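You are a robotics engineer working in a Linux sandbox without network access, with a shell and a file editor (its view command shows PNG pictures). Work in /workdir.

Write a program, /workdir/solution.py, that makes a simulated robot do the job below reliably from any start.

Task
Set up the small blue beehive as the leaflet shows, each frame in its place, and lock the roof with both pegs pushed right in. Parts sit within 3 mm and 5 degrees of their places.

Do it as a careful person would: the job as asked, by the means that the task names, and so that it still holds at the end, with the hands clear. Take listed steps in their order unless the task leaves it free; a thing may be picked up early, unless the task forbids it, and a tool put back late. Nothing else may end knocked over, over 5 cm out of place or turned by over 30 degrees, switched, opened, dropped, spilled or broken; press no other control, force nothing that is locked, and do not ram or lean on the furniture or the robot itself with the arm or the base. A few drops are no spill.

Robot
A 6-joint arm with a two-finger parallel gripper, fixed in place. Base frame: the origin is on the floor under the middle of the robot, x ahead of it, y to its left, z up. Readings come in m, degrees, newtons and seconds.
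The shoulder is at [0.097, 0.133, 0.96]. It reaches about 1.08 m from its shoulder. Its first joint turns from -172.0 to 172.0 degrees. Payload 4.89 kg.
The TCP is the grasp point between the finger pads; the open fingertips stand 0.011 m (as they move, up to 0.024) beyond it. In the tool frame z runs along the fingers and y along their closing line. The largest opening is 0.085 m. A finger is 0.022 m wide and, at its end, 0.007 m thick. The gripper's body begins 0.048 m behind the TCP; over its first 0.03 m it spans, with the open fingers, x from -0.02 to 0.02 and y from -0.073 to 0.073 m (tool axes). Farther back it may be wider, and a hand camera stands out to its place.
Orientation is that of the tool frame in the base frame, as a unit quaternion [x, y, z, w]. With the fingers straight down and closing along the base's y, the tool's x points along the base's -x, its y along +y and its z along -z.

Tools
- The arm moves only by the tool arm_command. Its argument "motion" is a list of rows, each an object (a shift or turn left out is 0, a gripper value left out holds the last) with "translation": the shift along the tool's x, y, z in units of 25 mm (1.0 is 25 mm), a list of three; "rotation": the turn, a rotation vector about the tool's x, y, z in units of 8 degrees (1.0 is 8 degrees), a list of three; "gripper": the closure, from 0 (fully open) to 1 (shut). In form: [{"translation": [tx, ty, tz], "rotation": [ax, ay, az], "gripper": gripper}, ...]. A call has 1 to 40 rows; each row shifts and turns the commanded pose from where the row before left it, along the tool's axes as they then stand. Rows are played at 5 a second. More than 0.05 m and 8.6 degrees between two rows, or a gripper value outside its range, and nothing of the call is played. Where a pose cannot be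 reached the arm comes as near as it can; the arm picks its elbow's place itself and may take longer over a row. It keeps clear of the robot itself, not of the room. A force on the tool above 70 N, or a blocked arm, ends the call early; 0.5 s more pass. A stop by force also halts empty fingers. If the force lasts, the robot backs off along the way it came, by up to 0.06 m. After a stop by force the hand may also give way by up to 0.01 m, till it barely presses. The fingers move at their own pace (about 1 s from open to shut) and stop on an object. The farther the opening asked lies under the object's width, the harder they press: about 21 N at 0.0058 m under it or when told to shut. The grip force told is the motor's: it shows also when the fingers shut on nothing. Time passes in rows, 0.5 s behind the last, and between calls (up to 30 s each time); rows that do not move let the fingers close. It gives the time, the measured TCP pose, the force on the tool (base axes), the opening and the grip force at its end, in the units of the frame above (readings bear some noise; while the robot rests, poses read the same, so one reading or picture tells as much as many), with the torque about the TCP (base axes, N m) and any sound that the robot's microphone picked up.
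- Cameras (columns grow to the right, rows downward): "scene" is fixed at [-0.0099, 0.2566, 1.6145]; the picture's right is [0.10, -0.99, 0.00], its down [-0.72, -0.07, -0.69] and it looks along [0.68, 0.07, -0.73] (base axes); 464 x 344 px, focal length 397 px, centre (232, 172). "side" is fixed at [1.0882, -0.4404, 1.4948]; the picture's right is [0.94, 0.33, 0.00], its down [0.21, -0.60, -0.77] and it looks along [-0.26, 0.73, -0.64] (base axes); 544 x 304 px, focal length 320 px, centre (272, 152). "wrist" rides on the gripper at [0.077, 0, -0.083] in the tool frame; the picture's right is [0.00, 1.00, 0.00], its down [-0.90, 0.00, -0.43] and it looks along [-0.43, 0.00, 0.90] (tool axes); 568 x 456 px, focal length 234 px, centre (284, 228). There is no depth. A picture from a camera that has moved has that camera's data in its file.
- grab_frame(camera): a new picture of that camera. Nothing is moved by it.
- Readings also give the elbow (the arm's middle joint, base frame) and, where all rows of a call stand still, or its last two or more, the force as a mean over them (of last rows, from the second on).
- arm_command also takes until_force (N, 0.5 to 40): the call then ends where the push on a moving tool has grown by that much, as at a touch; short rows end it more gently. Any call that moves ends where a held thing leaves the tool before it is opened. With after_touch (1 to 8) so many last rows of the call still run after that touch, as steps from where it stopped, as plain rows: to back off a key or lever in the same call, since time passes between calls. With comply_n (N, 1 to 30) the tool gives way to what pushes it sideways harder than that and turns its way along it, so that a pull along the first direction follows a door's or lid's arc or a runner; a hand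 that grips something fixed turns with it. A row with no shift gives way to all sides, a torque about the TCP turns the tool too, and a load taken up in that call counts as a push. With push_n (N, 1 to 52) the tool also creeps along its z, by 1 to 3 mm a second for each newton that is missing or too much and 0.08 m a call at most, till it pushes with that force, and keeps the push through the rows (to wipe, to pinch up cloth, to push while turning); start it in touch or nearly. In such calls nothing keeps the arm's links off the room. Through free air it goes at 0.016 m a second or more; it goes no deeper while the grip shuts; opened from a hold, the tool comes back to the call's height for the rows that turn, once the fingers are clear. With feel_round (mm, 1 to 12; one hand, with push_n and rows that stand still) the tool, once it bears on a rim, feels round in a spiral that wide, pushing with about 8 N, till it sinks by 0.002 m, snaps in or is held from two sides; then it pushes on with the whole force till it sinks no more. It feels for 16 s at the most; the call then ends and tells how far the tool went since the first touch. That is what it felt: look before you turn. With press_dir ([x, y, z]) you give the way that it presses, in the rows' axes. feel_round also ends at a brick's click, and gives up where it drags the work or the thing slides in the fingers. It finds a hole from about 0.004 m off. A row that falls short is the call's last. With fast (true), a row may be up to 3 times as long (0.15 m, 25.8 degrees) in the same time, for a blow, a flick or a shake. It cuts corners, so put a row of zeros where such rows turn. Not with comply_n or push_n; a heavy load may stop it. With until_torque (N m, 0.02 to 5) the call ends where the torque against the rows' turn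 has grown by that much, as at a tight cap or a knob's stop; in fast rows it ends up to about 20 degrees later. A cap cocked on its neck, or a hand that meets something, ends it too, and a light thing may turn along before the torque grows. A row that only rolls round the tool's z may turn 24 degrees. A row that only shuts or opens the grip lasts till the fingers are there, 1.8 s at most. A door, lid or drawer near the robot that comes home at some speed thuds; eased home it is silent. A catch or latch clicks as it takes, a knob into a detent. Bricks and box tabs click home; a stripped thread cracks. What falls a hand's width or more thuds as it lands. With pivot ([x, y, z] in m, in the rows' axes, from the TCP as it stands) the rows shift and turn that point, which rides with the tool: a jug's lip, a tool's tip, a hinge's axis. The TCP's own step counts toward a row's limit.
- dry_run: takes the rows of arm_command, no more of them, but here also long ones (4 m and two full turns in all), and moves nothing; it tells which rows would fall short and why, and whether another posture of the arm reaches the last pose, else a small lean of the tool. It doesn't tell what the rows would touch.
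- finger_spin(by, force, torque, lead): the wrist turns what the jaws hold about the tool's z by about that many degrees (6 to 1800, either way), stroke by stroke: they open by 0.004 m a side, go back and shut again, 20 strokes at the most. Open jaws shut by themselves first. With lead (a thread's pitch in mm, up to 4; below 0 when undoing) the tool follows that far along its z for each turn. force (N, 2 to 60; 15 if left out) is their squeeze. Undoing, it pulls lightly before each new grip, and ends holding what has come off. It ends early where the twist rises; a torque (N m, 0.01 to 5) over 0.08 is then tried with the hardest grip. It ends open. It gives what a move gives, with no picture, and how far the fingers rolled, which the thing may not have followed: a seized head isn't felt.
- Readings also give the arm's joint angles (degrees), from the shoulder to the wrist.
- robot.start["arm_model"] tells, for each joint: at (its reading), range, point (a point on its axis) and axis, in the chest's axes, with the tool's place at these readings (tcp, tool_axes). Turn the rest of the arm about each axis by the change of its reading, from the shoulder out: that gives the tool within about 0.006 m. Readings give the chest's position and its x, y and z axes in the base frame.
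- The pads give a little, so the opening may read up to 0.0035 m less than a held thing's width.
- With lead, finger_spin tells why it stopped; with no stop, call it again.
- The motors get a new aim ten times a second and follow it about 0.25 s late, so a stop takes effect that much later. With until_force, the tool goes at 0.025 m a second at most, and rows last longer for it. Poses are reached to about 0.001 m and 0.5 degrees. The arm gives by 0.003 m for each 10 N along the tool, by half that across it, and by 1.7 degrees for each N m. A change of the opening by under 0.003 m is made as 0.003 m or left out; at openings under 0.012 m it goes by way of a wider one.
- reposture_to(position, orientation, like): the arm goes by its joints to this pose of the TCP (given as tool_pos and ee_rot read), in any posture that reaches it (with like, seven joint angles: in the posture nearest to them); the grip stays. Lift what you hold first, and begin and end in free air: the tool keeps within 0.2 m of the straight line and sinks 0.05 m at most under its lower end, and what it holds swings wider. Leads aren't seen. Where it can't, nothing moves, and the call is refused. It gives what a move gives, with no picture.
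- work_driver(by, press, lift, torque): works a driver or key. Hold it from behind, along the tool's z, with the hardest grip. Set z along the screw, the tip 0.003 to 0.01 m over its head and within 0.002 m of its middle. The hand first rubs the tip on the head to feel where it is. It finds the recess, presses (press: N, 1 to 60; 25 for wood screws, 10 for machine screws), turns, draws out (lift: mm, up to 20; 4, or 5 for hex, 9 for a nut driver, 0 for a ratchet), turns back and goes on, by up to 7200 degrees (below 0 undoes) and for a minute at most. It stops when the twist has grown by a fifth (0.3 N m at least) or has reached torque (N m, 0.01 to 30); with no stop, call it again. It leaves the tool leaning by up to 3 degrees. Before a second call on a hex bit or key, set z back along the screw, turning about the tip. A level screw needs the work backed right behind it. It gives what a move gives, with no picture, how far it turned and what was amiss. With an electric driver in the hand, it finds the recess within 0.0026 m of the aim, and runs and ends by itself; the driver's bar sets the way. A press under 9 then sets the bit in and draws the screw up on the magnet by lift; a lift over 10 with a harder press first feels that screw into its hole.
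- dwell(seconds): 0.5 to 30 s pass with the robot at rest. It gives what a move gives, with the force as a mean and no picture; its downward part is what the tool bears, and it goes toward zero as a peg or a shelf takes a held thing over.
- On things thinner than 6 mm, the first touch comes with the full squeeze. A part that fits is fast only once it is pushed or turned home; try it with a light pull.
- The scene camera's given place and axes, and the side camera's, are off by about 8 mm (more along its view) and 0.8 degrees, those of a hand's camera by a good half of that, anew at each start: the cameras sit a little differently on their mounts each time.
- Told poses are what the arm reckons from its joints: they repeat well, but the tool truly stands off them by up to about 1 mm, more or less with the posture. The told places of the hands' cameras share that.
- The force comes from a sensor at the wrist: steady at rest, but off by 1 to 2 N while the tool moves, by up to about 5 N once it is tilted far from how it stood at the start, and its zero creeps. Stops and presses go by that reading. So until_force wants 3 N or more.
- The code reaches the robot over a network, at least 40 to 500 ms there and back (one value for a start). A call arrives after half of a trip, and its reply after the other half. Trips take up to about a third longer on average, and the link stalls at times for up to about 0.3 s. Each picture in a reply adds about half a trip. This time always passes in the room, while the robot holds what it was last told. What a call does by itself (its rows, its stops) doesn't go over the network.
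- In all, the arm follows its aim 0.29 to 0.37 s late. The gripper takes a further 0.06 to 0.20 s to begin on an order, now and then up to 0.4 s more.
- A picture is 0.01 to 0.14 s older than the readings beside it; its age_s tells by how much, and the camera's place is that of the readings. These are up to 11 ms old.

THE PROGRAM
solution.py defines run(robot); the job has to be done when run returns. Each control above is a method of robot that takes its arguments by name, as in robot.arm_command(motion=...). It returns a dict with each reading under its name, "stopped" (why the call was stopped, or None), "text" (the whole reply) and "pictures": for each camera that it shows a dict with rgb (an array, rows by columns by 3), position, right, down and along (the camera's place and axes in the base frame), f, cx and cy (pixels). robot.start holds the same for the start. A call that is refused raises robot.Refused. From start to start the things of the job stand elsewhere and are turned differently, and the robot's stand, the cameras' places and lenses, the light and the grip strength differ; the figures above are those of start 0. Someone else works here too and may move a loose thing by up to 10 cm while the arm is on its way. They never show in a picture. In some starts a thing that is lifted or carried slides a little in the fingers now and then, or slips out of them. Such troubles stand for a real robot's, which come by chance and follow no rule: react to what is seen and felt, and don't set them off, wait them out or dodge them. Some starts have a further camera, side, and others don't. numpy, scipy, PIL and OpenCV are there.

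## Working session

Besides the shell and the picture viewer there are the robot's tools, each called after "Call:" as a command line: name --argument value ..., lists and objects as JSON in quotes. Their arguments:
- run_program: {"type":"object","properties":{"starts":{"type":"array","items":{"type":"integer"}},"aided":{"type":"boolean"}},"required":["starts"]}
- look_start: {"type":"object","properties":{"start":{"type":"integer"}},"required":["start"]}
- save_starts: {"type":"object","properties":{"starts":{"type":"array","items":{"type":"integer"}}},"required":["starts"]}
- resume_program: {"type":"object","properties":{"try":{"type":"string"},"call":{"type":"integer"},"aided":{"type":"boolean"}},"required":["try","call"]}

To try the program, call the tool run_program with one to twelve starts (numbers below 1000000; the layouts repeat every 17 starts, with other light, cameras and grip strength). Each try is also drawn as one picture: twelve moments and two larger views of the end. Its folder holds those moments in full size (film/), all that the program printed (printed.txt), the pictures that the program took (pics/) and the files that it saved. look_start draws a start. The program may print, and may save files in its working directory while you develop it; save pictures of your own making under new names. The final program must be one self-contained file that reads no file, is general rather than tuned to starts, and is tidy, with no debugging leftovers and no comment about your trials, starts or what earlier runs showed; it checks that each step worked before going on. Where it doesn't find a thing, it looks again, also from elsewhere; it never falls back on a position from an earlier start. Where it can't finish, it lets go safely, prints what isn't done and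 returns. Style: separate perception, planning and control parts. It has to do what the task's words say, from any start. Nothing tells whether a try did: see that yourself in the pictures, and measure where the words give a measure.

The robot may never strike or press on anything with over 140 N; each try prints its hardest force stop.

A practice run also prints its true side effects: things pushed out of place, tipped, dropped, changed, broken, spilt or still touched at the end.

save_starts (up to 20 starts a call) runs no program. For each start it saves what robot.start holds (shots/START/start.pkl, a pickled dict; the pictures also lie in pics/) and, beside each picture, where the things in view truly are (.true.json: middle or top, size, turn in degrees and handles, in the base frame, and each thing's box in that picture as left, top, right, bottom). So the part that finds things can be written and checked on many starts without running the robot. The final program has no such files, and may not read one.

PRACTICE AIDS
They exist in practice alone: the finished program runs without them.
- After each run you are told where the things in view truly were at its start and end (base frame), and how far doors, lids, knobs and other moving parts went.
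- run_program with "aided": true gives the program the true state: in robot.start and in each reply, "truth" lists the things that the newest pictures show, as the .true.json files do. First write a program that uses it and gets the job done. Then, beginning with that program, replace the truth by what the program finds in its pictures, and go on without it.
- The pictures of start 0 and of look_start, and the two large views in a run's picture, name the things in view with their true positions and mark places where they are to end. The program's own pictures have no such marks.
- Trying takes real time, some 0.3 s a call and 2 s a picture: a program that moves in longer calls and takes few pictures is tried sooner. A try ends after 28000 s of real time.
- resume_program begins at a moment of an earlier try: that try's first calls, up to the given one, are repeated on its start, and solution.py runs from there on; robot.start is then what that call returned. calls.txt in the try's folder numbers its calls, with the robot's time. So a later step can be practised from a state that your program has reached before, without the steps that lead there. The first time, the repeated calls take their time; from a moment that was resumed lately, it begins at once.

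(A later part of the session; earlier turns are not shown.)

View /workdir/runs/027_start121/film.png

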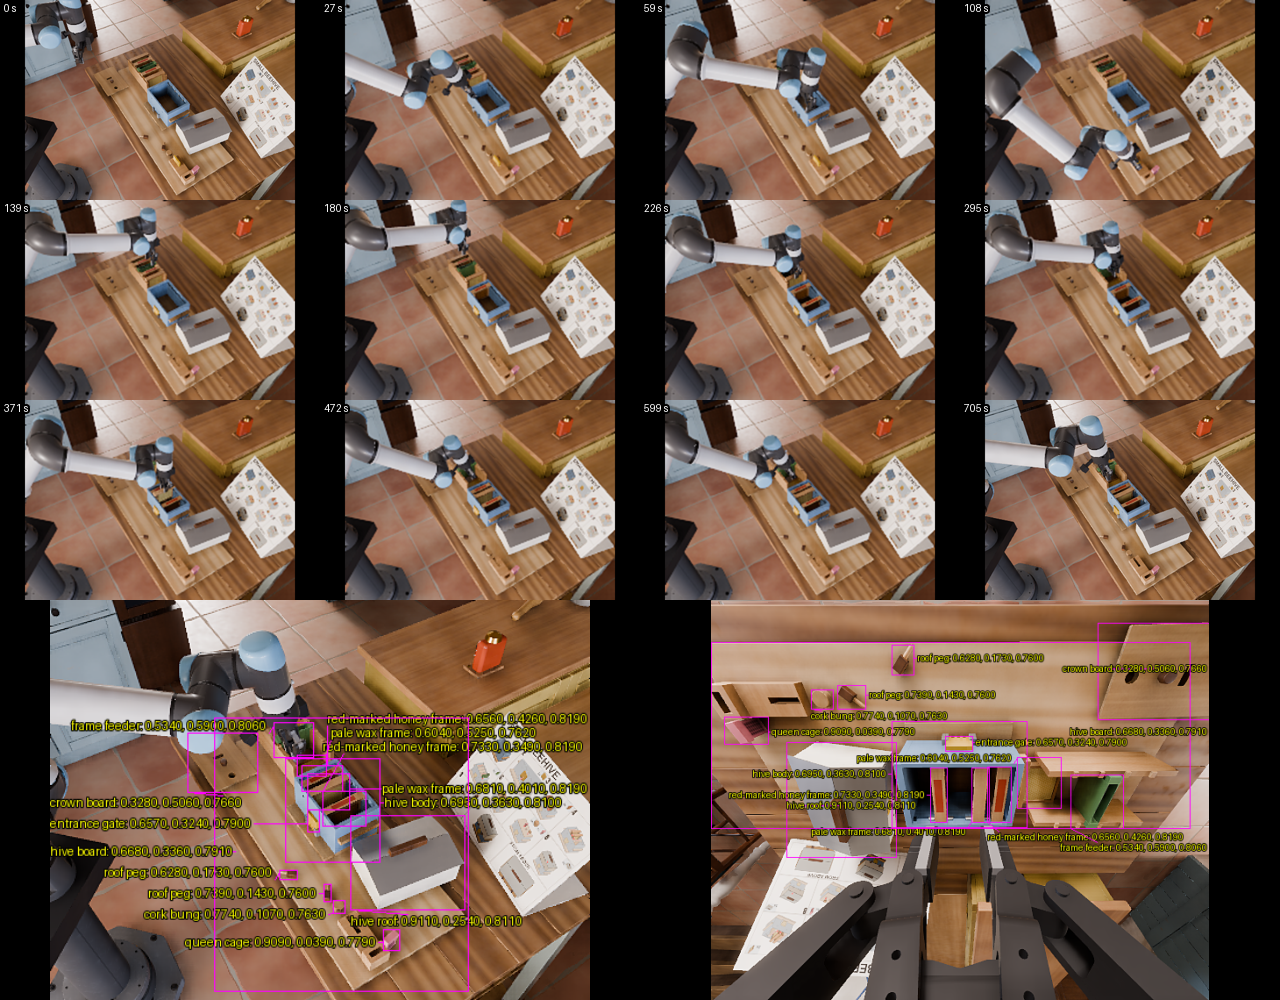

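View /workdir/runs/027_start123/film.png

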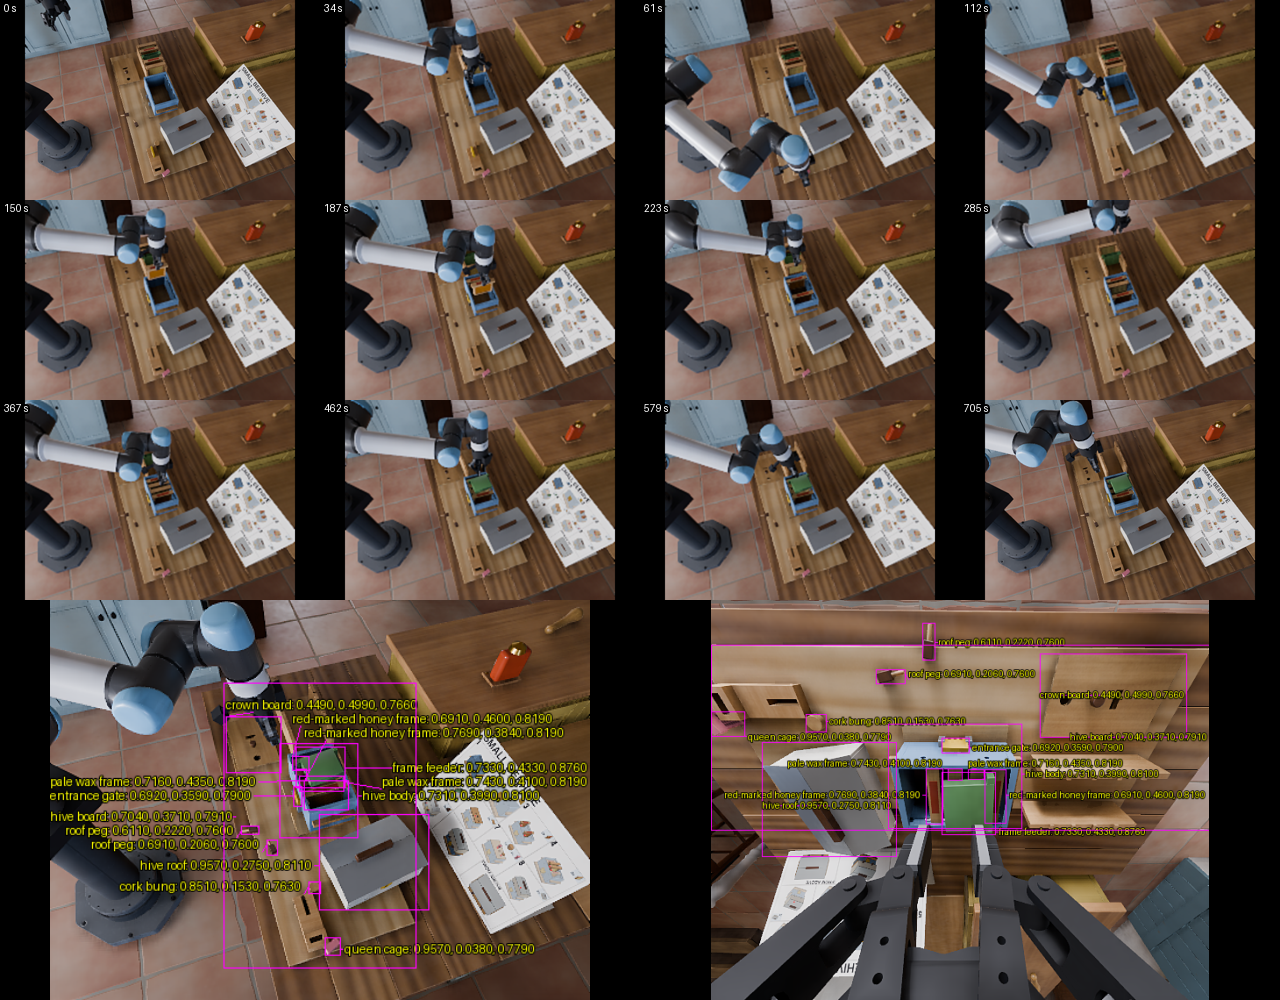

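```bash
cd /workdir && cat src/g_grips.py && cat src/b_shapes.py
```

```text
# ======================================================================================
# Planning: the leaflet's steps, and grips for them
# ======================================================================================

class Step:
    """A part's place in the thing that takes it, and the stops before it where the hand waits and looks.

    The stops are offsets from the place (mm). From the last one the part goes straight in.
    """

    def __init__(self, name, kind, site, place, *stops):
        self.name, self.kind, self.site, self.place = name, kind, site, place
        self.stops = [pose(MM * np.array(stop)) @ place for stop in stops]
        self.way = -unit(stops[-1])
        self.rest = place @ shift(0, -1 * MM, -1 * MM) @ turn(X, 7) if site == "roof" else place
        self.part = None

    def before(self, distance):
        """The part's pose in its site, this far before its place."""
        return pose(-distance * self.way) @ self.place

    def met_by(self, local):
        """Whether a part with this pose in the site sits in its place. How deep a peg sits is told by touch."""
        off = apply(local, SHAPES[self.kind].middle) - apply(self.rest, SHAPES[self.kind].middle)
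        askew = min(gap(local @ symmetry, self.rest)[1] for symmetry in symmetries(self.kind))
        if self.kind == "peg":
            return np.linalg.norm(off * (1, 0.3, 1)) < 3 * MM and askew < 50
        return np.linalg.norm(off) < 2.5 * MM and askew < 20 and local[:3, 2] @ self.rest[:3, 2] > np.cos(np.radians(4))


def set_down(kind, place):
    """A step that only sets a part down, at this pose over the board."""
    return Step(f"{kind} on the board", kind, "board", place, (0, 0, 25))


def leaflet():
    def place(*millimetres):
        return pose(MM * np.array(millimetres))

    frames = [("honey frame", 1), ("honey frame", 4), ("wax frame", 2), ("wax frame", 3), ("feeder", 5)]
    return [Step("gate in its guides", "gate", "hive", place(0, -72, 12), (0, -20, 40), (0, 0, 36)),
            *(Step(f"{kind} in slot {slot}", kind, "hive", place(36 * (slot - 3), 0, 110), (0, 0, 105), (0, 0, 26))
              for kind, slot in frames),
            Step("crown board on the hive", "crown board", "hive", place(0, 0, 111), (0, 0, 70), (0, 0, 14)),
            Step("cork in the round hole", "cork", "crown board", place(72, 0, 2), (0, 0, 45), (0, 0, 17)),
            Step("queen cage in the slot", "queen cage", "crown board", place(-18, 0, -29), (0, 0, 75), (0, 0, 47)),
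            Step("roof on the hive", "roof", "hive", ROOF_PLACE, (0, 0, 85)),
            Step("left peg in", "peg", "roof", place(-54, -75, 11), (0, -60, 0), (0, -27, 0)),
            Step("right peg in", "peg", "roof", place(54, -75, 11), (0, -60, 0), (0, -27, 0))]


def symmetries(kind):
    """The turns after which a part looks and fits the same."""
    if kind == "cork":
        return [turn(Z, angle) for angle in range(0, 360, 15)]
    if kind == "peg":
        return [turn(Y, angle) for angle in range(0, 360, 90)]
    return [turn(Z, angle) for angle in ((0,) if kind in ("roof", "crown board") else (0, 180))]


def rests(kind):
    """The poses in which a part can be set down on level ground."""
    tipped = {"gate": [turn(X, 90), turn(Y, 90)], "queen cage": [turn(Y, 86)], "cork": [turn(X, 90)],
              "honey frame": [turn(X, 99)], "wax frame": [turn(X, 99)], "feeder": [turn(X, 99)]}
    return [resting(SHAPES[kind], rotation) for rotation in [np.eye(4), *tipped.get(kind, ())]]


class Grip:
    """A way to hold a part: its width there (mm), and the hand's pose at the fingertips in the part's frame."""

    def __init__(self, width, tips, cost=0.0):
        self.width, self.cost = width * MM, cost
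        self.tool = tips @ shift(z=-fingertip(self.width))
        self.square = self

    def swayed(self, angle):
        """This grip with the hand tipped sideways. The part may stay wedged so, or come square between the pads."""
        grip, pads = copy.copy(self), shift(z=fingertip(self.width) - 6 * MM)
        grip.tool = self.tool @ pads @ turn(X, angle) @ inverse(pads)
        grip.width, grip.cost = self.width + abs(angle) / 8 * MM, self.cost + abs(angle) / 2
        return grip


def grip_over(width, x, lowest, heading, lean, cost=0.0):
    """A grip whose pads are centred over a spot on the part's x axis and reach down to a height."""
    tips = turn(Z, heading)[:3, 0] * 5 * np.tan(np.radians(lean)) + (x, 0, lowest + 11 * abs(np.sin(np.radians(lean))))
    return Grip(width, hand_pose(MM * tips, heading, lean), cost + abs(lean) / 20)


def grip_before(width, farthest, lowest, lean, cost):
    """A grip that leans away from a wall behind the part: its pads reach to a limit in y and down to a height."""
    tips = (0, farthest - 11 * np.cos(np.radians(lean)), lowest + 11 * np.sin(np.radians(lean)))
    return Grip(width, hand_pose(MM * np.array(tips), 90, lean), cost)


@functools.cache
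def grips(kind):
    """The ways to hold a part of this kind for putting it in its place."""
    if kind == "gate":
        return [grip_before(48, 3, 32, lean, abs(lean - 20) / 10) for lean in (15, 20, 25)]
    if kind == "crown board":
        return [grip_over(20, 23, 14, heading, lean, 2 * abs(np.cos(np.radians(heading))))
                for heading in range(0, 360, 30) for lean in (0, 10)]
    if kind == "cork":
        return [grip_over(28, 0, 11.5, heading, lean, abs(heading - 90) / 90)
                for heading in (30, 60, 90, 120, 150) for lean in (0, 10)]
    if kind == "queen cage":
        standing = [grip_over(width, 0, 43, heading, lean)
                    for width, heading in ((16, 90), (16, 270), (36, 0), (36, 180)) for lean in (0, 10, 20)]
        return standing + [Grip(36, hand_pose(MM * np.array((-1.5, 0, 46.5)), heading, lean), 3)
                           for heading, lean in ((0, 45), (180, -45))]
    if kind == "roof":
        return [grip_over(16, 0, 102, heading, lean) for heading in (0, 180) for lean in (0, 10, -10, 20, -20)]
    if kind == "peg":
        return [grip_before(16, -3.5, -6.5, lean, abs(lean - 25) / 10) for lean in (20, 25, 30)]
    return [grip_over(22, 0, -8, 90, lean) for lean in (0, 10)]


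STEEP = -0.55
SWAYS = [(0,), (6, -6, 12, -12)]
PEG_PUSH = grip_before(0, -24, -9.3, 25, 0)
PAD = MM * np.array([(x, 0, -z) for x in range(-10, 11, 2) for z in range(1, 30, 2)])


def pinch_boxes(kind):
    """Boxes within a part (mm) whose opposite faces can be pinched, each with the axes across which they can."""
    if kind == "gate":
        return [(((-24, 24), (-4, 4), (0, 52)), (X, Y, Z))]
    if kind == "queen cage":
        return [(((-8, 8), (-18, 18), (40, 54)), (X, Y)), (((-6.5, 6.5), (-15, 15), (0, 40)), (Y,)),
                (((-6.5, 6.5), (-15, 15), (0, 54)), (Z,))]
    if kind == "cork":
        return [(((-14, 14), (-12, 12), (9, 23)), (X,)), (((-10, 10), (-10, 10), (0, 23)), (Z,))]
    if kind == "peg":
        return [(((-8, 8), (-24, 0), (-8, 8)), (X,))]
    if kind in ("roof", "crown board"):
        return []
    body = (-11, 11) if kind == "feeder" else (-9, 9)
    return [(((-11, 11), (-60, 60), (-18, 0)), (X,)), (((-11, 11), (30, 60), (-18, 0)), (X,)),
            ((body, (28, 48), (-85, -13)), (X,)), ((body, (-48, 48), (-85, -65)), (X,)),
            (((-11, 11), (48, 60), (-12, 0)), (Z,))]


def pinch(shape, limits, axis, angle, margin):
    """A grip on a box within a part: as near the part's middle as it can be while the pads stay short of the box's
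    far sides. None if too little of the pads would bear, or if the hand would meet the part."""
    low, high = MM * np.array(limits, float).T
    width, across = abs((high - low) @ axis), np.roll(axis, 1)
    anchor = np.where(axis, (low + high) / 2, np.clip(shape.middle, low, high))
    tips = pose(anchor, np.column_stack([across, axis, np.cross(across, axis)])) @ turn(Y, angle) @ shift(z=7 * MM)
    ahead = np.sign(tips[:3, 2].round(3))
    reach = (ahead * apply(tips, MM * np.array([(-11, 0, 0), (11, 0, 0)]))).max(0)
    tips[:3, 3] -= ahead * np.maximum(reach - np.where(ahead > 0, high, -low) + margin, 0)
    pad = apply(tips, PAD)
    bearing = pad[((pad > low) & (pad < high)).all(1)]
    if len(bearing) < 10:
        return None
    grip = Grip(width / MM, tips, 20 / len(bearing) + np.linalg.norm(bearing.mean(0) - shape.middle) / (30 * MM))
    hand = hand_points(round(width / MM) + 6)[0]
    return grip if clearance(apply(grip.tool, hand), 0, [(shape.solids, np.eye(4))]) > 2 * MM else None


@functools.cache
def moving_grips(kind):
    """All grips that are good enough to move a part to a better spot, or to turn it over."""
    found = [pinch(SHAPES[kind], limits, sign * axis, angle, margin * MM) for limits, axes in pinch_boxes(kind)
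             for axis, sign, angle, margin in itertools.product(axes, (1, -1), range(5, 360, 10), (1.3, 3))]
    return grips(kind) + [grip for grip in found if grip]


def swayed(choices, angles):
    return [grip.swayed(angle) for grip in choices for angle in angles]


class Taking:
    """How to take a part: the turn that renames its sides, the grip, and the hand's opening as it comes."""

    def __init__(self, symmetry, grip, opening, cost):
        self.symmetry, self.grip, self.opening, self.cost = symmetry, grip, opening, cost


class Handling:
    """Chooses grips that suit both where a part lies and where it is to go. `failed` lists tool poses to shun."""

    def __init__(self, planner, scene):
        self.planner, self.scene = planner, scene
        self.failed = []

    def strain(self, tool):
        """A cost for poses near the ends of the arm's range."""
        (_, _, bend, _, _, roll), _ = self.planner.arm.solve(tool)
        return (roll / 150) ** 4 + 2 * ramp(bend, 35, 14)

    def failures(self, tool, distance=6 * MM, angle=8):
        return sum(np.all(np.less(gap(tool, other), (distance, angle))) for other in self.failed)

    def release_gap(self, tool, width, way, bodies, margin=0.8 * MM):
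        """How far before this pose the hand has to let go for its opening fingers to stay clear; None if too far."""
        load = Load(width + 4 * MM)
        for distance in MM * np.arange(0, 21):
            if self.planner.free(pose(-distance * way) @ tool, load, bodies) >= margin:
                return distance
        return None

    def takings(self, kind, at, choices, bodies):
        """Ways to take a part with these grips, each given with a cost: one way for each grip, the best first."""
        options = []
        for symmetry, (grip, cost) in itertools.product(symmetries(kind), choices):
            tool = at @ symmetry @ grip.tool
            if tool[2, 2] < STEEP and self.planner.links(tool) is not None and self.failures(tool) < 2:
                total = cost + grip.cost + self.strain(tool) + 1 + tool[2, 2] + 3 * self.failures(tool)
                options += [Taking(symmetry, grip, min(WIDEST, grip.width + spare * MM), total + more)
                            for spare, more in ((14, 0), (9, 0.5), (6, 1.5))]
        offered = set()
        for option in sorted(options, key=lambda option: option.cost):
            tool, load = at @ option.symmetry @ option.grip.tool, Load(option.opening)
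            if (option.grip not in offered and self.planner.free(tool, load, bodies) >= 0.8 * MM
                    and self.planner.standoff(tool, load, bodies) is not None):
                offered.add(option.grip)
                yield option

    def placing(self, tool, width, step, bodies):
        """The cost of bringing a part to a step's place with the tool at this pose in its frame; None if it cannot."""
        site = self.scene.parts(step.site)[0].at
        last, first = site @ step.place @ tool, site @ step.stops[0] @ tool
        if last[2, 2] > STEEP or self.planner.links(last) is None or self.planner.links(first) is None:
            return None
        if step.site == "board":
            return self.strain(last) if self.planner.free(last, Load(width + 4 * MM), bodies) > 0.8 * MM else None
        early = self.release_gap(last, width, site[:3, :3] @ step.way, bodies)
        return None if early is None else self.strain(last) + early / (5 * MM)

    def spots(self, part):
        """Steps that set a part down on a free stretch of the board, in each way that it can rest."""
        board = self.scene.parts("board")[0]
        others, found = self.scene.occluders(part, board), []
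        for rest, yaw in itertools.product(rests(part.kind), range(0, 360, 45)):
            centred = pose(-apply(rest, part.shape.middle) * (1, 1, 0)) @ rest
            places = (flat_pose(x * MM, -110 * MM, 0, yaw) @ centred for x in (60, 0, 120, -60, 180, -120, -180, -240))
            free = (place for place in places
                    if clearance(apply(board.at @ place, part.shape.surface), 0, others) > 22 * MM)
            found += [set_down(part.kind, place) for place in itertools.islice(free, 1)]
        return found

    def hop(self, takings, onward, bodies):
        """The best of the takings with which the part can be set down on one of these spots, given with their costs."""
        options = [(taking.cost + cost, taking, spot) for cost, spot in onward for taking in takings]
        for _, taking, spot in sorted(options, key=lambda option: option[0]):
            if self.placing(taking.grip.tool, taking.grip.width, spot, bodies) is not None:
                return taking, spot
        return None

    def movings(self, part, at, sways=(0,)):
        """All ways to take a part that has this pose, with grips that are good enough to move it."""
        choices = [(grip, 0) for grip in swayed(moving_grips(part.kind), sways)]
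        return list(self.takings(part.kind, at, choices, self.scene.bodies(part)))

    def plan(self, part, step):
        """How to take a part, and the step to take it to: its own if a grip suits both ends, else a spot on the board
        from which it gets there with one or two new grips. None if there is no way."""
        bodies, board = self.scene.bodies(part), self.scene.parts("board")[0].at

        @functools.cache
        def suitable(sways):
            choices = [(grip, self.placing(grip.tool, grip.width, step, bodies))
                       for grip in swayed(grips(part.kind), sways)]
            return [(grip, cost) for grip, cost in choices if cost is not None]

        def direct(at, sways=(0,)):
            return next(self.takings(part.kind, at, suitable(sways), bodies), None)

        for sways in SWAYS:
            if taking := direct(part.at, sways):
                return taking, step
            takings, spots = self.movings(part, part.at, sways), self.spots(part)
            last = [(taking.cost, spot) for spot in spots if (taking := direct(board @ spot.place))]
            if found := self.hop(takings, last, bodies):
                return found
            for spot in spots:
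                found = self.hop(takings, [(0, spot)], bodies)
                if found and self.hop(self.movings(part, board @ spot.place), last, bodies):
                    return found
        return None

    def plan_aside(self, part):
        """How to take a part that is badly placed, and any spot on the board for it, best upright; or None."""
        spots = [(10 * (1 - spot.place[2, 2]), spot) for spot in self.spots(part)]
        plans = (self.hop(self.movings(part, part.at, sways), spots, self.scene.bodies(part)) for sways in SWAYS)
        return next(filter(None, plans), None)

    def blocker(self, part, step):
        """A loose part that lies so near to this one that the hand cannot get at it, and can be moved; or None."""
        surface = apply(part.at, part.shape.surface)
        near = [other for other in self.scene.loose()
                if other is not part and clearance(surface, 0, [(other.shape.solids, other.at)]) < 18 * MM]
        if near and self.plan(part, step) is None:
            return next(filter(self.plan_aside, near), None)
        return None
# ======================================================================================
# Shapes
# ======================================================================================

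def hive_shape():
    """Origin under the middle of the rim; x to the right and y to the back, as seen from the entrance."""
    shape = Shape(3)
    for side in (-1, 1):
        shape.solids += [box((side * 90, side * 102), (-67, 67), (12, 116)),
                         box((-102, 102), (side * 61, side * 67), (12, 116)),
                         box((-102, 102), (side * 55, side * 67), (12, 98))]
        shape.edge((-102, side * 67, 116), (102, side * 67, 116), Z, side * Y, tag="rim")
        shape.edge((side * 102, -67, 116), (side * 102, 67, 116), Z, side * X, tag="rim")
        shape.edge((-90, side * 61, 116), (90, side * 61, 116), Z, -side * Y, tag="inside")
        shape.edge((side * 90, -61, 116), (side * 90, 61, 116), Z, -side * X, tag="inside")
        shape.edge((-82, side * 55, 98), (82, side * 55, 98), Z, -side * Y, tag="inside")
        for end in (-1, 1):
            shape.edge((side * 102, end * 67, 12), (side * 102, end * 67, 116), side * X, end * Y, tag="corner")
            for x in (12, 24, 48, 60):
                shape.edge((side * x, end * 55, 98), (side * x, end * 55, 103), -end * Y, -end * Y, tag="inside")
        shape.edge((side * 33, -67, 12), (side * 102, -67, 12), -Y, Z, Shape.CONCAVE, "foot")
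        shape.ring((side * 54, -67, 86), -Y, 4.5, tag="hole")
        shape.solids += [box((side * 25.3, side * 32), (-80, -67), (12, 40)),
                         box((side * 19, side * 32), (-80, -77), (12, 40))]
        shape.edge((side * 32, -80, 12), (side * 32, -80, 39.5), -Y, side * X, tag="guide")
        shape.edge((side * 19, -80, 12), (side * 19, -80, 39.5), -Y, -side * X, tag="guide")
        shape.edge((side * 32, -80, 40), (side * 32, -67, 40), Z, side * X, tag="guide")
        shape.edge((side * 19, -80, 12), (side * 32, -80, 12), -Y, Z, Shape.CONCAVE, "guide")
        shape.block(sorted((side * 102, side * 118)), (-50, 50), (56, 68), skip=("+-"[side > 0] + "x",), tag="wood")
    shape.block((-102, 102), (-100, 67), (0, 12), skip=("+y", "-z"), tag="wood")
    return shape.finish()


def frame_shape(kind):
    """Origin in the middle of the top; y along the top bar."""
    shape = Shape(3)
    if kind == "feeder":
        shape.block((-11, 11), (-60, 60), (-12, 0), skip=("-z",), tag="bar")
        shape.block((-11, 11), (-48, 48), (-85, -12), skip=("+z",), tag="body")
        shape.outline(rectangle(8, 45, -1), Z, "mark")
    else:
        shape.block((-11, 11), (-60, 60), (-12, 0), tag="bar")
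        shape.block((-9, 9), (-48, 48), (-85, -12), skip=("+z",), tag="body")
    if kind == "honey":
        shape.outline(rectangle(7, 35, 0), Z, "mark")
    return shape.finish()


def rack_shape():
    """The rack that the frames come in. Origin under its middle; x along the row of frames."""
    shape = Shape(4)
    for side in (-1, 1):
        shape.block((-115, 115), sorted((side * 55, side * 67)), (0, 85), skip=("-z",))
        shape.solids.append(box((-75, 75), (side * 55, side * 67), (85, 90)))
    return shape.finish()


def board_shape():
    """The board that the kit is laid out on. Origin in the middle of its top."""
    shape = Shape(8)
    shape.block((-420, 420), (-165, 165), (-12, 0), skip=("-z",))
    return shape.finish()


def gate_shape():
    shape = Shape(2)
    shape.block((-24, 24), (-4, 4), (0, 52), tag="plate")
    for side, x in itertools.product((-1, 1), (-11, 0, 11)):
        corners = np.array([(x + dx, 4 * side, z) for dx, z in ((-3, 2), (3, 2), (3, 10), (-3, 10))])
        shape.outline(corners, side * Y, "hole", Shape.FINE)
    return shape.finish()


def holder_shape():
    """The stand that the gate comes in, in the gate's frame. It also has a socket for the queen cage."""
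    shape = Shape(3)
    shape.block((-29, 71), (-26, 26), (0, 22), skip=("-z", "+x"))
    shape.solids = [box((-29, 71), (-26, -4.5), (0, 22)), box((-29, 71), (4.5, 26), (0, 22)),
                    box((-29, -25), (-26, 26), (0, 22)), box((25, 71), (-26, 26), (0, 22))]
    shape.block((71, 106), (-26, 26), (0, 40), skip=("-z",))
    shape.outline(rectangle(6, 16.2, 40, 89), Z, "socket")
    return shape.finish()


def crown_shape():
    shape = Shape(2.5)
    shape.plate(102, 67, (5, 11), "board")
    shape.outline(rectangle(6, 16, 11, -18), Z, "slot")
    shape.ring((72, 0, 11), Z, 10.5, tag="hole")
    shape.rod((23, 0, 17.5), (23, 0, 28.5), 10, (9.7, 9.7), "knob")
    shape.solids += [box((17, 29), (-6, 6), (11, 18)), box((-89, 89), (-60, 60), (0, 5))]
    return shape.finish()


def cork_shape():
    shape = Shape(2)
    shape.rod((0, 0, 9), (0, 0, 23), 14, (13.8, 13), "head")
    shape.rod((0, 0, 0), (0, 0, 9), 9.3, (8.5, None), "stub")
    return shape.finish()


def cork_section():
    """The outline that the cork shows from above when it lies on its side."""
    shape = Shape(2)
    shape.solids = cork_shape().solids
    shape.outline(np.array([(x * side, 0, z) for side in (1, -1)
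                            for x, z in ((8.5, 0), (9.3, 9), (14, 9), (14, 23))[::side]]), Y)
    return shape.finish()


def cage_shape():
    shape = Shape(2)
    shape.block((-8, 8), (-18, 18), (40, 54), tag="head", inset=0.8)
    shape.block((-5, 5), (-15, 15), (0, 40), skip=("+z",), tag="body")
    return shape.finish()


def peg_shape():
    """Origin on the axis, where the pin leaves the head; y along the pin."""
    shape = Shape(1.5)
    shape.block((-8, 8), (-24, 0), (-8, 8), tag="head", inset=1.5)
    shape.rod((0, 0, 0), (0, 18, 0), 3.7, (None, None), "pin")
    shape.ring((0, 21, 0), Y, 2, True, "pin")
    shape.solids.append(box((-2, 2), (18, 21), (-2, 2)))
    return shape.finish()


def roof_shape():
    shape = Shape(4)
    shape.block((-110, 110), (-75, 75), (0, 78), skip=("+z",), tag="wall")
    shape.solids.append(Solid(MM * np.array([(x, y, z) for x in (-114, 114)
                                             for y, z in ((-81, 78), (81, 78), (0, 100))])))
    for side in (-1, 1):
        slope = (0, side * 22, 81)
        shape.edge((-114, side * 81, 78), (114, side * 81, 78), slope, -Z, tag="top")
        for end in (-1, 1):
            shape.edge((end * 114, side * 81, 78), (end * 114, 0, 100), slope, end * X, tag="top")
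        shape.ring((side * 54, -75, 11), -Y, 4.5, tag="front")
    shape.ring((0, -75, 50), -Y, 18, tag="front")
    shape.block((-50, 50), (-8, 8), (98, 118), tag="handle", inset=1.5)
    return shape.finish()


WIDEST = 0.085
GRIPPER_BODY = box((-38, 38), (-43, 43), (-130, -78))
HAND_CAMERA = box((60, 92), (-46, 46), (-112, -76))
CAMERA_BRACKET = box((30, 60), (-15, 15), (-125, -95))


def fingertip(opening):
    """How far the fingertips stand beyond the TCP."""
    return -0.0329 + np.sqrt(0.0571 ** 2 - (opening / 2 - 0.006) ** 2)


@functools.cache
def hand_solids(millimetres):
    """The gripper at an opening, in the tool frame: pad, bracket and two links for each finger, then the palm."""
    half, tip = millimetres / 2, fingertip(millimetres * MM) / MM
    profiles = [
        (11, [(half, tip), (half + 7, tip), (half, tip - 38), (half + 7, tip - 38)]),
        (7.5, [(half + 7, tip - 5), (half + 14, tip - 7), (half + 7, tip - 45), (half + 15, tip - 45)]),
        (20, [(half + 2, tip - 46), (half + 7, tip - 41), (half + 14, tip - 45), (5, -80), (20, -84)]),
        (14, [(half + 7, tip - 45), (half + 25, tip - 44), (half + 31, tip - 52), (20, -88), (56 + 0.4 * half, -88)])]
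    fingers = [Solid(MM * np.array([(sign * x, side * y, z) for y, z in profile for sign in (-1, 1)]))
               for side in (-1, 1) for x, profile in profiles]
    return fingers + [box((-30, 30), (-22, 22), (-90, -62))]
```

```bash
cd /workdir && cat rp.py d0.py c1.py && cat src/f_clearance.py src/h_control.py
```

```text
"""views of a clean run, from its pics folder"""
from c2 import *
def picture(path):
    p=json.load(open(path[:-4]+'.json')); p['rgb']=np.array(Image.open(path).convert('RGB')); return p
def replay(run,opening=lambda k:0.0853):
    start=pickle.load(open(f"shots/{int(run.split('start')[1])%17}/start.pkl",'rb'))
    files=sorted(glob.glob(f'runs/{run}/pics/*_wrist.png'))
    first=picture(files[0])
    bracket=inverse(tool_pose(start))@camera_pose(start['pictures']['wrist'])
    vs=[]
    for k,f in enumerate(files[1:]):
        v=View(picture(f)); v.tool=v.told@inverse(bracket); v.opening=opening(k); v.file=f; vs.append(v)
    room=[View(picture(f)) for f in sorted(glob.glob(f'runs/{run}/pics/000_s*.png'))]
    return vs,room,start
def stock(vs,H0,n=16):
    found,mount=calibrate(vs[:7],H0)
    for v in vs: v.camera=v.told@mount
    sc=Scene(); sc.begin(found.at); sc.add_board(vs[:n]); sc.add_parts(vs[:n])
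    return sc,mount,found
def hive_from(x,y): return flat_pose(x,y,0.81,-45)@shift(0,0.0165,-0.058)
def listing(sc): return [(t.kind,show6(inverse(sc.bench)@t.at).round(1).tolist()) for t in sc.things]
import numpy as np, pickle, cv2, time, json, glob
from dev import *
exec(source('abcdefghi'))
def wrap(d): return (d+180.0)%360.0-180.0
np.set_printoptions(precision=2,suppress=True,linewidth=160)
def load(run):
    d=pickle.load(open(f'runs/{run}/views.pkl','rb')); out=[]
    for r in d['views']:
        v=View(r['pic'],r['tool'],r['opening']); v.camera=v.told@d['mount']; v.tag=r['tag']; v.truth=r['truth']; out.append(v)
    return out,d['hive']
def tile(ims,name,cols=2,s=1):
    h=max(i.shape[0] for i in ims); w=max(i.shape[1] for i in ims)
    ims=[np.pad(i,((0,h-i.shape[0]),(0,w-i.shape[1]),(0,0))) for i in ims]
    while len(ims)%cols: ims.append(ims[0]*0)
    a=np.vstack([np.hstack(ims[k:k+cols]) for k in range(0,len(ims),cols)])
    Image.fromarray(cv2.resize(a,None,fx=s,fy=s,interpolation=cv2.INTER_AREA if s<1 else cv2.INTER_CUBIC)).save(name)
def overlay(v,items,s=3,crop=None,bodies=()):
    im=cv2.resize(v.rgb,None,fx=s,fy=s,interpolation=cv2.INTER_CUBIC); allp=[]
    for shape,at in items:
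        idx,px,n=edge_points(v,shape,at,bodies); allp.append(px)
        for p in px: cv2.circle(im,tuple(np.round(((p+0.5)*s-0.5)*4).astype(int)),3,(255,0,0),-1,cv2.LINE_AA,2)
    if crop is not None and len(np.vstack(allp)):
        px=np.vstack(allp); lo=np.maximum((px.min(0)-crop)*s,0).astype(int); hi=((px.max(0)+crop)*s).astype(int); im=im[lo[1]:hi[1],lo[0]:hi[0]]
    return im
def show6(t): d=untwist(t); return np.r_[d[:3]*1000,np.degrees(d[3:])]
RUNS=[f'009_start{k}' for k in (0,2,3,5,6,9,11,14,16)]
NAMES={'red-marked honey frame':'honey','pale wax frame':'wax','frame feeder':'feeder','entrance gate':'gate','crown board':'crown','queen cage':'cage','cork bung':'cork','hive roof':'roof','roof peg':'peg','hive body':'hive'}
def truth_pose(o):
    n=NAMES.get(o['name']); c=flat_pose(*o['centre'],o['yaw'])
    if n in('honey','wax','feeder'): return c@shift(z=0.0425)
    if n=='gate': return c@shift(z=-0.026)
    if n=='crown': return c@shift(z=-0.0145)
    if n=='cage': return c@turn(Y,o['tilt'])@shift(z=-0.027)
    if n=='cork': return c@shift(z=-0.0115)
    if n=='roof': return c@shift(z=-0.059)
    if n=='peg': return c@shift(y=0.0015)
    if n=='hive': return c@shift(0,0.0165,-0.058)
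def truths(vs):
    d={}
    for v in vs:
        for o in v.truth or []:
            if o['name'] in NAMES: d[(o['name'],tuple(o['centre']))]=o
    return [(NAMES[o['name']],truth_pose(o),o) for o in d.values()]
def loadrun(run):
    d=pickle.load(open(f'runs/{run}/views.pkl','rb')); out=[]
    for r in d['views']:
        v=View(r['pic'],r['tool'],r['opening']); v.camera=v.told@d['mount']; v.truth=r['truth']; v.things=r['things']; v.call=r['call']; out.append(v)
    return out,d['hive']
ALL=dict(SHAPES,hive=HIVE,board=BOARD,rack=RACK,holder=HOLDER)
def edge_report(shape,items,reach=2.5):
    acc={}
    for v,at,bodies in items:
        idx,px,n=edge_points(v,shape,at,bodies)
        if len(idx)<3: continue
        e=shape.edges[idx]; miss,clear=nearest_edges(v,px,n,e,reach); cr=crowded(px,n,e)
        terms=motion_terms(v,apply(at,shape.points[idx]),n)@at[:3,:3]*MM
        for k in np.unique(e):
            m=(e==k)&(clear>0.4)&~cr
            if m.sum()>=2: acc.setdefault(k,[]).append((terms[m],miss[m]))
    for k,l in sorted(acc.items()):
        if shape.kinds[shape.edges==k][0]==2: continue
        A=np.vstack([a for a,b in l]); b=np.concatenate([b for a,b in l]); w0=np.concatenate([np.full(len(b),1/len(b)) for a,b in l]); x=np.zeros(3)
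        for it in range(8):
            w=w0/(1+((b-A@x)/0.5)**2); N=A.T@(A*w[:,None])/0.3**2+np.eye(3)/9; x=np.linalg.solve(N,A.T@(w*b)/0.3**2)
        p=shape.points[shape.edges==k].mean(0)*1000; t=shape.tangents[shape.edges==k][0]
        print(f'{k:3d} {shape.tags[k]:8s} dir {"xyz"[np.abs(t).argmax()]} at',p,'->',p+x,'sd',np.sqrt(np.diag(np.linalg.inv(N))),len(l),'rms %.2f'%np.median(np.abs(b-A@x)))
KIND={'red-marked honey frame':'honey frame','pale wax frame':'wax frame','frame feeder':'feeder','entrance gate':'gate','crown board':'crown board','queen cage':'queen cage','cork bung':'cork','hive roof':'roof','roof peg':'peg','hive body':'hive'}
def truth_of(v,kind,near):
    os_=[o for o in v.truth or [] if KIND.get(o['name'])==kind]
    return min(os_,key=lambda o:np.linalg.norm(np.array(o['centre'])-near),default=None)
def believed(vs,k,kind,near=None):
    """pose of the thing after view k was used (the one nearest to the tool)"""
    v=vs[min(k+1,len(vs)-1)]; near=vs[k].tool[:3,3] if near is None else near
    return min((at for n,at in v.things if n==kind),key=lambda at:np.linalg.norm(at[:3,3]-near))
def crop(v,point,half=60,s=4,items=(),bodies=()):
    im=overlay(v,items,s,bodies=bodies); c=v.project(np.array([point]))[0][0]
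    im=np.pad(im,((half*s,)*2,(half*s,)*2,(0,0))); x,y=(np.clip(c,0,(v.width,v.height))*s).astype(int)
    return im[y:y+2*half*s,x:x+2*half*s]
from d0 import *
def one(run,ks):
    d=pickle.load(open(f'runs/{run}/views.pkl','rb')); out=[]
    for k in ks:
        r=d['views'][k]; v=View(r['pic'],r['tool'],r['opening']); v.camera=v.told@d['mount']; v.truth=r['truth']; v.things=r['things']; v.call=r['call']; out.append(v)
    return out,d['hive']
if __name__=='__main__':
    vs,H=one('014_start0',[87,89,90])
    ims=[crop(v,apply(H,(x,-0.08,0.086)),50,4) for v,x in zip(vs,(0.054,0.054,0.0))]
    vs,H=one('014_start9',[77,78,79])
    ims+=[crop(v,apply(H,(0.022,0.258,0.08)),100,2) for v in vs]
    tile(ims,'v/a.png',3)
# ======================================================================================
# Planning: clearance and routes
# ======================================================================================

LINK_RADIUS = 52 * MM
NEAREST_WRIST = 0.29
TRAVEL_MARGIN = 12 * MM
STANDOFF = 0.07
LIFT = 12 * MM


@functools.cache
def hand_points(millimetres):
    """Points on the hand's surface at an opening (tool frame), and the room that each one needs round it."""
    solids = hand_solids(millimetres)
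    groups = [(solid.surface(4 * MM), 0.0) for solid in solids[0:2] + solids[4:6]]
    groups += [(solid.surface(8 * MM), 4 * MM) for solid in solids[2:4] + solids[6:]]
    groups += [(solid.surface(12 * MM), 5 * MM) for solid in (GRIPPER_BODY, HAND_CAMERA, CAMERA_BRACKET)]
    groups += [(MM * np.array([(0, 0, z) for z in range(-100, -190, -20)]), 43 * MM)]
    return (np.vstack([points for points, _ in groups]),
            np.concatenate([np.full(len(points), room) for points, room in groups]))


def clearance(points, room, bodies, enough=30 * MM):
    """The least free distance between points, each with room round it, and bodies; at most `enough`."""
    room = np.broadcast_to(room, len(points))
    least = enough
    for solids, at in bodies:
        local = apply(inverse(at), points)
        low, high = (local - room[:, None]).min(0) - least, (local + room[:, None]).max(0) + least
        for solid in solids:
            if (solid.high > low).all() and (solid.low < high).all():
                least = min(least, (solid.distance(local) - room).min())
    return least


class Load:
    """What the hand is like on a way: its opening, and the shape that it holds with its pose in the tool frame."""

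    def __init__(self, opening, shape=None, hold=None):
        self.points, self.room = hand_points(int(np.clip(round(opening / MM), 0, 85)))
        if shape is not None:
            self.points = np.vstack([self.points, apply(hold, shape.surface)])
            self.room = np.concatenate([self.room, np.zeros(len(shape.surface))])


class Leg:
    """A stretch of a route: the tool's pose as a function of the share of the way."""

    def __init__(self, along):
        self.along = along
        poses = [along(share) for share in np.linspace(0, 1, 7)]
        self.length, self.angle = 6 * np.max([gap(a, b) for a, b in zip(poses, poses[1:])], axis=0)

    def poses(self, step, turn_step):
        count = int(max(self.length / step, self.angle / turn_step)) + 1
        return [self.along(share) for share in np.linspace(0, 1, count + 1)]


def line(start, end):
    return Leg(lambda share: blend(start, end, share))


class Planner:
    """Tells where the arm can go without touching anything, and by which way."""

    def __init__(self, start):
        self.arm = Kinematics(start)
        self.bracket = inverse(tool_pose(start)) @ camera_pose(start["pictures"]["wrist"])

    def links(self, tool):
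        """Points along the arm, or None where the pose is out of easy reach or the arm would meet itself."""
        solved = self.arm.solve(tool)
        if solved is None:
            return None
        (swing, _, bend, pitch, yaw, roll), links = solved
        fine = (abs(swing) < 165 and 14 < bend < 152 and 10 < pitch < 215 and 25 < yaw < 155 and abs(roll) < 172
                and np.hypot(*(links[1] - self.arm.foot)[:2]) > NEAREST_WRIST)
        return links if fine else None

    def free(self, tool, load, bodies):
        """The free distance round the arm, the hand and its load; far below zero where it is out of reach."""
        links = self.links(tool)
        if links is None:
            return -1.0
        return clearance(np.vstack([apply(tool, load.points), links]),
                         np.concatenate([load.room, np.full(len(links), LINK_RADIUS)]), bodies)

    def passes(self, leg, load, bodies, margin, step=15 * MM):
        poses = leg.poses(step, 6.0)
        return (all(self.links(tool) is not None for tool in poses[1:])
                and all(self.free(tool, load, bodies) >= margin for tool in poses[1:]))

    def standoff(self, tool, load, bodies, distance=STANDOFF):
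        """A pose from which the hand gets to this one in a straight line, or None."""
        margin = min(3 * MM, self.free(tool, load, bodies) - 0.7 * MM)
        back = -tool[:3, 2]
        inward = -unit((tool[:3, 3] - self.arm.foot) * (1, 1, 0))
        slide = tool[:3, 0] * (inward @ tool[:3, 0])
        for way, share in itertools.product((back, Z, unit(back + 0.4 * slide)), (1.0, 0.6)):
            start = pose(share * distance * way) @ tool
            if self.passes(line(tool, start), load, bodies, margin, 7 * MM):
                return start
        return None

    def raised(self, tool, height, inward):
        out = tool.copy()
        out[2, 3] = max(tool[2, 3], height)
        out[:2, 3] -= inward * unit((tool[:3, 3] - self.arm.foot)[:2])
        return out

    def ways_up(self, tool, height, load, bodies):
        """A free way from a pose up to a height, as its corners: straight up, or partly inwards if reach is short."""
        margin = min(TRAVEL_MARGIN / 2, self.free(tool, load, bodies) - 0.7 * MM)
        for inward, share in ((0, 0), (0.04, 0.5), (0.04, 0), (0.09, 0.5), (0.09, 0), (0.15, 0)):
            corners = [tool, self.raised(tool, tool[2, 3] + share * (height - tool[2, 3]), 0),
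                       self.raised(tool, height, inward)]
            corners = [tool] + [b for a, b in zip(corners, corners[1:]) if gap(a, b)[0] > 0.1 * MM]
            if all(self.passes(line(a, b), load, bodies, margin) for a, b in zip(corners, corners[1:])):
                return corners
        return None

    def way_out(self, tool, load, bodies):
        """A pose, a short straight move from this one, where nothing hangs over the hand and its load; or None."""
        margin = min(TRAVEL_MARGIN / 2, self.free(tool, load, bodies) - 0.7 * MM)
        out = shift(z=LIFT) @ tool
        if self.free(out, load, bodies) >= margin and self.ways_up(out, out[2, 3] + 0.08, load, bodies):
            return out
        ways = [unit(turn(Z, angle)[:3, 0] + rise * Z) for rise in (3, 1.5, 0.7, 0.1) for angle in range(0, 360, 30)]
        for distance, way in itertools.product((0.015, 0.03, 0.06), ways):
            out = pose(distance * way) @ tool
            if (self.passes(line(tool, out), load, bodies, margin, 4 * MM)
                    and self.ways_up(out, out[2, 3] + 0.08, load, bodies)):
                return out
        return None

    def arch(self, start, end, load, bodies, beneath):
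        """Legs that lead up from one pose, across over the bodies and those beneath, and down to another; or None."""
        for height in min(start[2, 3], end[2, 3]) + 0.03 * np.arange(13):
            up, down = self.ways_up(start, height, load, bodies), self.ways_up(end, height, load, bodies)
            if up is None or down is None:
                continue
            across = Leg(functools.partial(self.arm.swing, up[-1], down[-1]))
            if self.passes(across, load, [*bodies, *beneath], TRAVEL_MARGIN):
                down = down[::-1]
                return [*map(line, up, up[1:]), across, *map(line, down, down[1:])]
        return None

    def route(self, start, end, load, bodies, beneath=()):
        """Legs that lead from one pose to another by a free way, or None."""
        if self.links(end) is None:
            return None
        margin = min(TRAVEL_MARGIN, *(self.free(tool, load, bodies) - 0.7 * MM for tool in (start, end)))
        distance, angle = gap(start, end)
        if distance < 0.06 and angle < 20 and self.passes(line(start, end), load, bodies, margin, 5 * MM):
            return [line(start, end)]
        legs = self.arch(start, end, load, bodies, beneath)
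        if legs is not None:
            return legs
        first, last = (self.way_out(tool, load, bodies) for tool in (start, end))
        first, last = start if first is None else first, end if last is None else last
        legs = self.arch(first, last, load, bodies, beneath)
        return legs and [line(start, first), *legs, line(last, end)]

    def viewpoints(self, point, distance, heading, lean):
        """Reachable tool poses whose camera has the point well in view, those nearest to the wish first."""
        choices = sorted(itertools.product(range(-180, 180, 15), (-20, -10, 0, 10, 20, 30, 40, 50)),
                         key=lambda choice: abs(choice[0]) / 45 + abs(choice[1]) / 15)
        sight = self.bracket[:3, :3] @ unit((0, -0.12, 1))
        for more_heading, more_lean in choices:
            if -30 <= lean + more_lean <= 45:
                tool = hand_pose(point, heading + more_heading, lean + more_lean)
                tool = tool @ pose(-self.bracket[:3, 3] - distance * sight)
                if self.links(tool) is not None:
                    yield tool
# ======================================================================================
# Control
# ======================================================================================

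ROW_SHIFT, ROW_TURN, MOST_ROWS = 0.025, 8.0, 40
AIM_SLACK = freedom(0.7, 0.35)
STILL = {"translation": [0.0, 0.0, 0.0]}
TALLEST = 125 * MM


class Mishap(Exception):
    """Something went otherwise than planned, and may be tried again."""


class DeadEnd(Exception):
    """The job cannot be finished."""


class Arm:
    """The arm and its gripper. Rows count from the pose last asked for, the aim, which the tool stands a little off."""

    def __init__(self, robot, bracket):
        self.robot = robot
        self.bracket = bracket
        self.mount, self.gains = np.eye(4), np.ones(3)
        self.aim = tool_pose(robot.start)
        self.note(robot.start)

    def note(self, reply):
        self.at = tool_pose(reply)
        self.opening = reply["gripper_width"]
        self.stopped = reply.get("stopped")

    def command(self, rows, **options):
        try:
            self.note(self.robot.arm_command(motion=rows, **options))
        except self.robot.Refused as refusal:
            self.aim = self.at
            raise Mishap(f"a move was refused: {refusal}") from None

    def play(self, poses, **options):
        """Runs through the poses, a row for each, and comes to rest. Tells whether nothing stopped it."""
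        path = [self.aim, *poses]
        steps = [untwist(inverse(a) @ b) for a, b in zip(path, poses)]
        rows = [{"translation": (step[:3] / ROW_SHIFT).tolist(), "rotation": (np.degrees(step[3:]) / ROW_TURN).tolist()}
                for step in steps] + [STILL] * 2
        for first in range(0, len(rows), MOST_ROWS):
            self.command(rows[first:first + MOST_ROWS], **options)
            if self.stopped:
                break
        self.aim = poses[-1]
        if self.stopped:
            self.aim = min((blend(a, b, share) for a, b in zip(path, poses) for share in np.linspace(0, 1, 6)),
                           key=lambda tool: gap(tool, self.at)[0])
        self.aim = self.at @ twist(np.clip(untwist(inverse(self.at) @ self.aim), -AIM_SLACK, AIM_SLACK))
        return not self.stopped

    def follow(self, legs, laden=False):
        """Follows a route, easing in and out of each leg. Tells whether it got to the end."""
        step, turn_step = (0.02, 4.0) if laden else (0.03, 5.2)
        poses = []
        for leg in legs:
            shares = np.linspace(0, 1, int(max(leg.length / step, leg.angle / turn_step)) + 3)[1:]
            poses += [leg.along(share * share * (3 - 2 * share)) for share in shares]
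        if not self.play(poses):
            return False
        distance, angle = gap(self.at, poses[-1])
        return distance < 4 * MM and angle < 2

    def feel(self, end, force, step=2 * MM):
        """Goes straight to a pose in short rows, unless the push on the tool grows by the force on the way."""
        return self.play(line(self.aim, end).poses(step, 1.0)[1:], until_force=force)

    def trim(self, end, axes, slack):
        """Poses are reached to a millimetre only: asks for others nearby until the tool is true along these axes."""
        for _ in range(4):
            miss = axes @ (end - self.at)[:3, 3]
            if np.linalg.norm(miss) < slack:
                break
            self.play([pose(miss @ axes) @ self.aim])

    def open(self, width):
        closure = float(np.clip(1 - width / WIDEST, 0, 1))
        self.command([{"gripper": closure}])

    def shut(self):
        self.open(0.0)

    def look(self):
        view = View(self.robot.grab_frame(camera="wrist")["pictures"]["wrist"])
        self.at = view.told @ inverse(self.bracket)
        view.camera, view.tool, view.opening = view.told @ self.mount, self.at, self.opening
        view.balance(self.gains)
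        return view


class Mover:
    """Moves the hand, and the part that it holds, by free ways among the things that are known."""

    def __init__(self, arm, planner, scene):
        self.arm, self.planner, self.scene = arm, planner, scene
        self.held, self.width, self.bumped = None, 0.0, False

    def load(self):
        return Load(self.arm.opening) if self.held is None else Load(self.width, self.held.shape, self.held.local)

    def holds(self):
        return self.held is not None and self.arm.opening > self.width - 5 * MM

    def check_hold(self):
        if self.held is not None and not self.holds():
            raise Mishap(f"the {self.held.kind} slipped out")

    def follow(self, legs):
        arrived = self.arm.follow(legs, self.held is not None)
        self.check_hold()
        if not arrived:
            raise Mishap("the arm did not get through")

    def feel(self, tool, force, step):
        """Goes straight towards a pose until something is touched. Tells how far the tool is still from it."""
        self.bumped |= not self.arm.feel(tool, force, step)
        self.check_hold()
        return gap(self.arm.at, tool)[0]

    def reach(self, tool, force, step):
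        """Goes straight to a pose, ready for a touch. Tells whether it got there. A single stop may be noise."""
        return any(self.feel(tool, force, step) < 2.5 * MM or not self.arm.stopped for _ in range(2))

    def travel(self, tool, unseen=()):
        """Goes to a pose by a free way; the empty hand keeps high if it can. Tells whether there was a way."""
        route = functools.partial(self.planner.route, self.arm.at, tool, self.load(),
                                  [*self.scene.bodies(self.held), *unseen])
        legs = (self.held is None and route([self.scene.blanket(TALLEST)])) or route()
        if legs:
            self.follow(legs)
        return bool(legs)

    def visit(self, point, distance, heading=0, lean=-15, height=TALLEST, shows=None):
        """A view of a point, taken from above everything of this height; None if there is no place for it."""
        unseen = [self.scene.blanket(height)]
        for tool in self.planner.viewpoints(point, distance, yaw_of(self.scene.bench) + 90 + heading, lean):
            if (self.planner.free(tool, self.load(), self.scene.bodies(self.held) + unseen) > 15 * MM
                    and (shows is None or shows((tool @ self.planner.bracket)[:3, 3])) and self.travel(tool, unseen)):
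                return self.arm.look()
        return None

    def back_off(self):
        """Draws the empty hand back from what it is at."""
        start = self.planner.standoff(self.arm.at, self.load(), self.scene.bodies())
        self.follow([line(self.arm.at, self.arm.at @ shift(z=-STANDOFF / 2) if start is None else start)])

    def release(self):
        """Opens the fingers a little. Gives the part that they held."""
        part, self.held = self.held, None
        part.attach(None)
        self.arm.open(self.width + 4 * MM)
        return part
```

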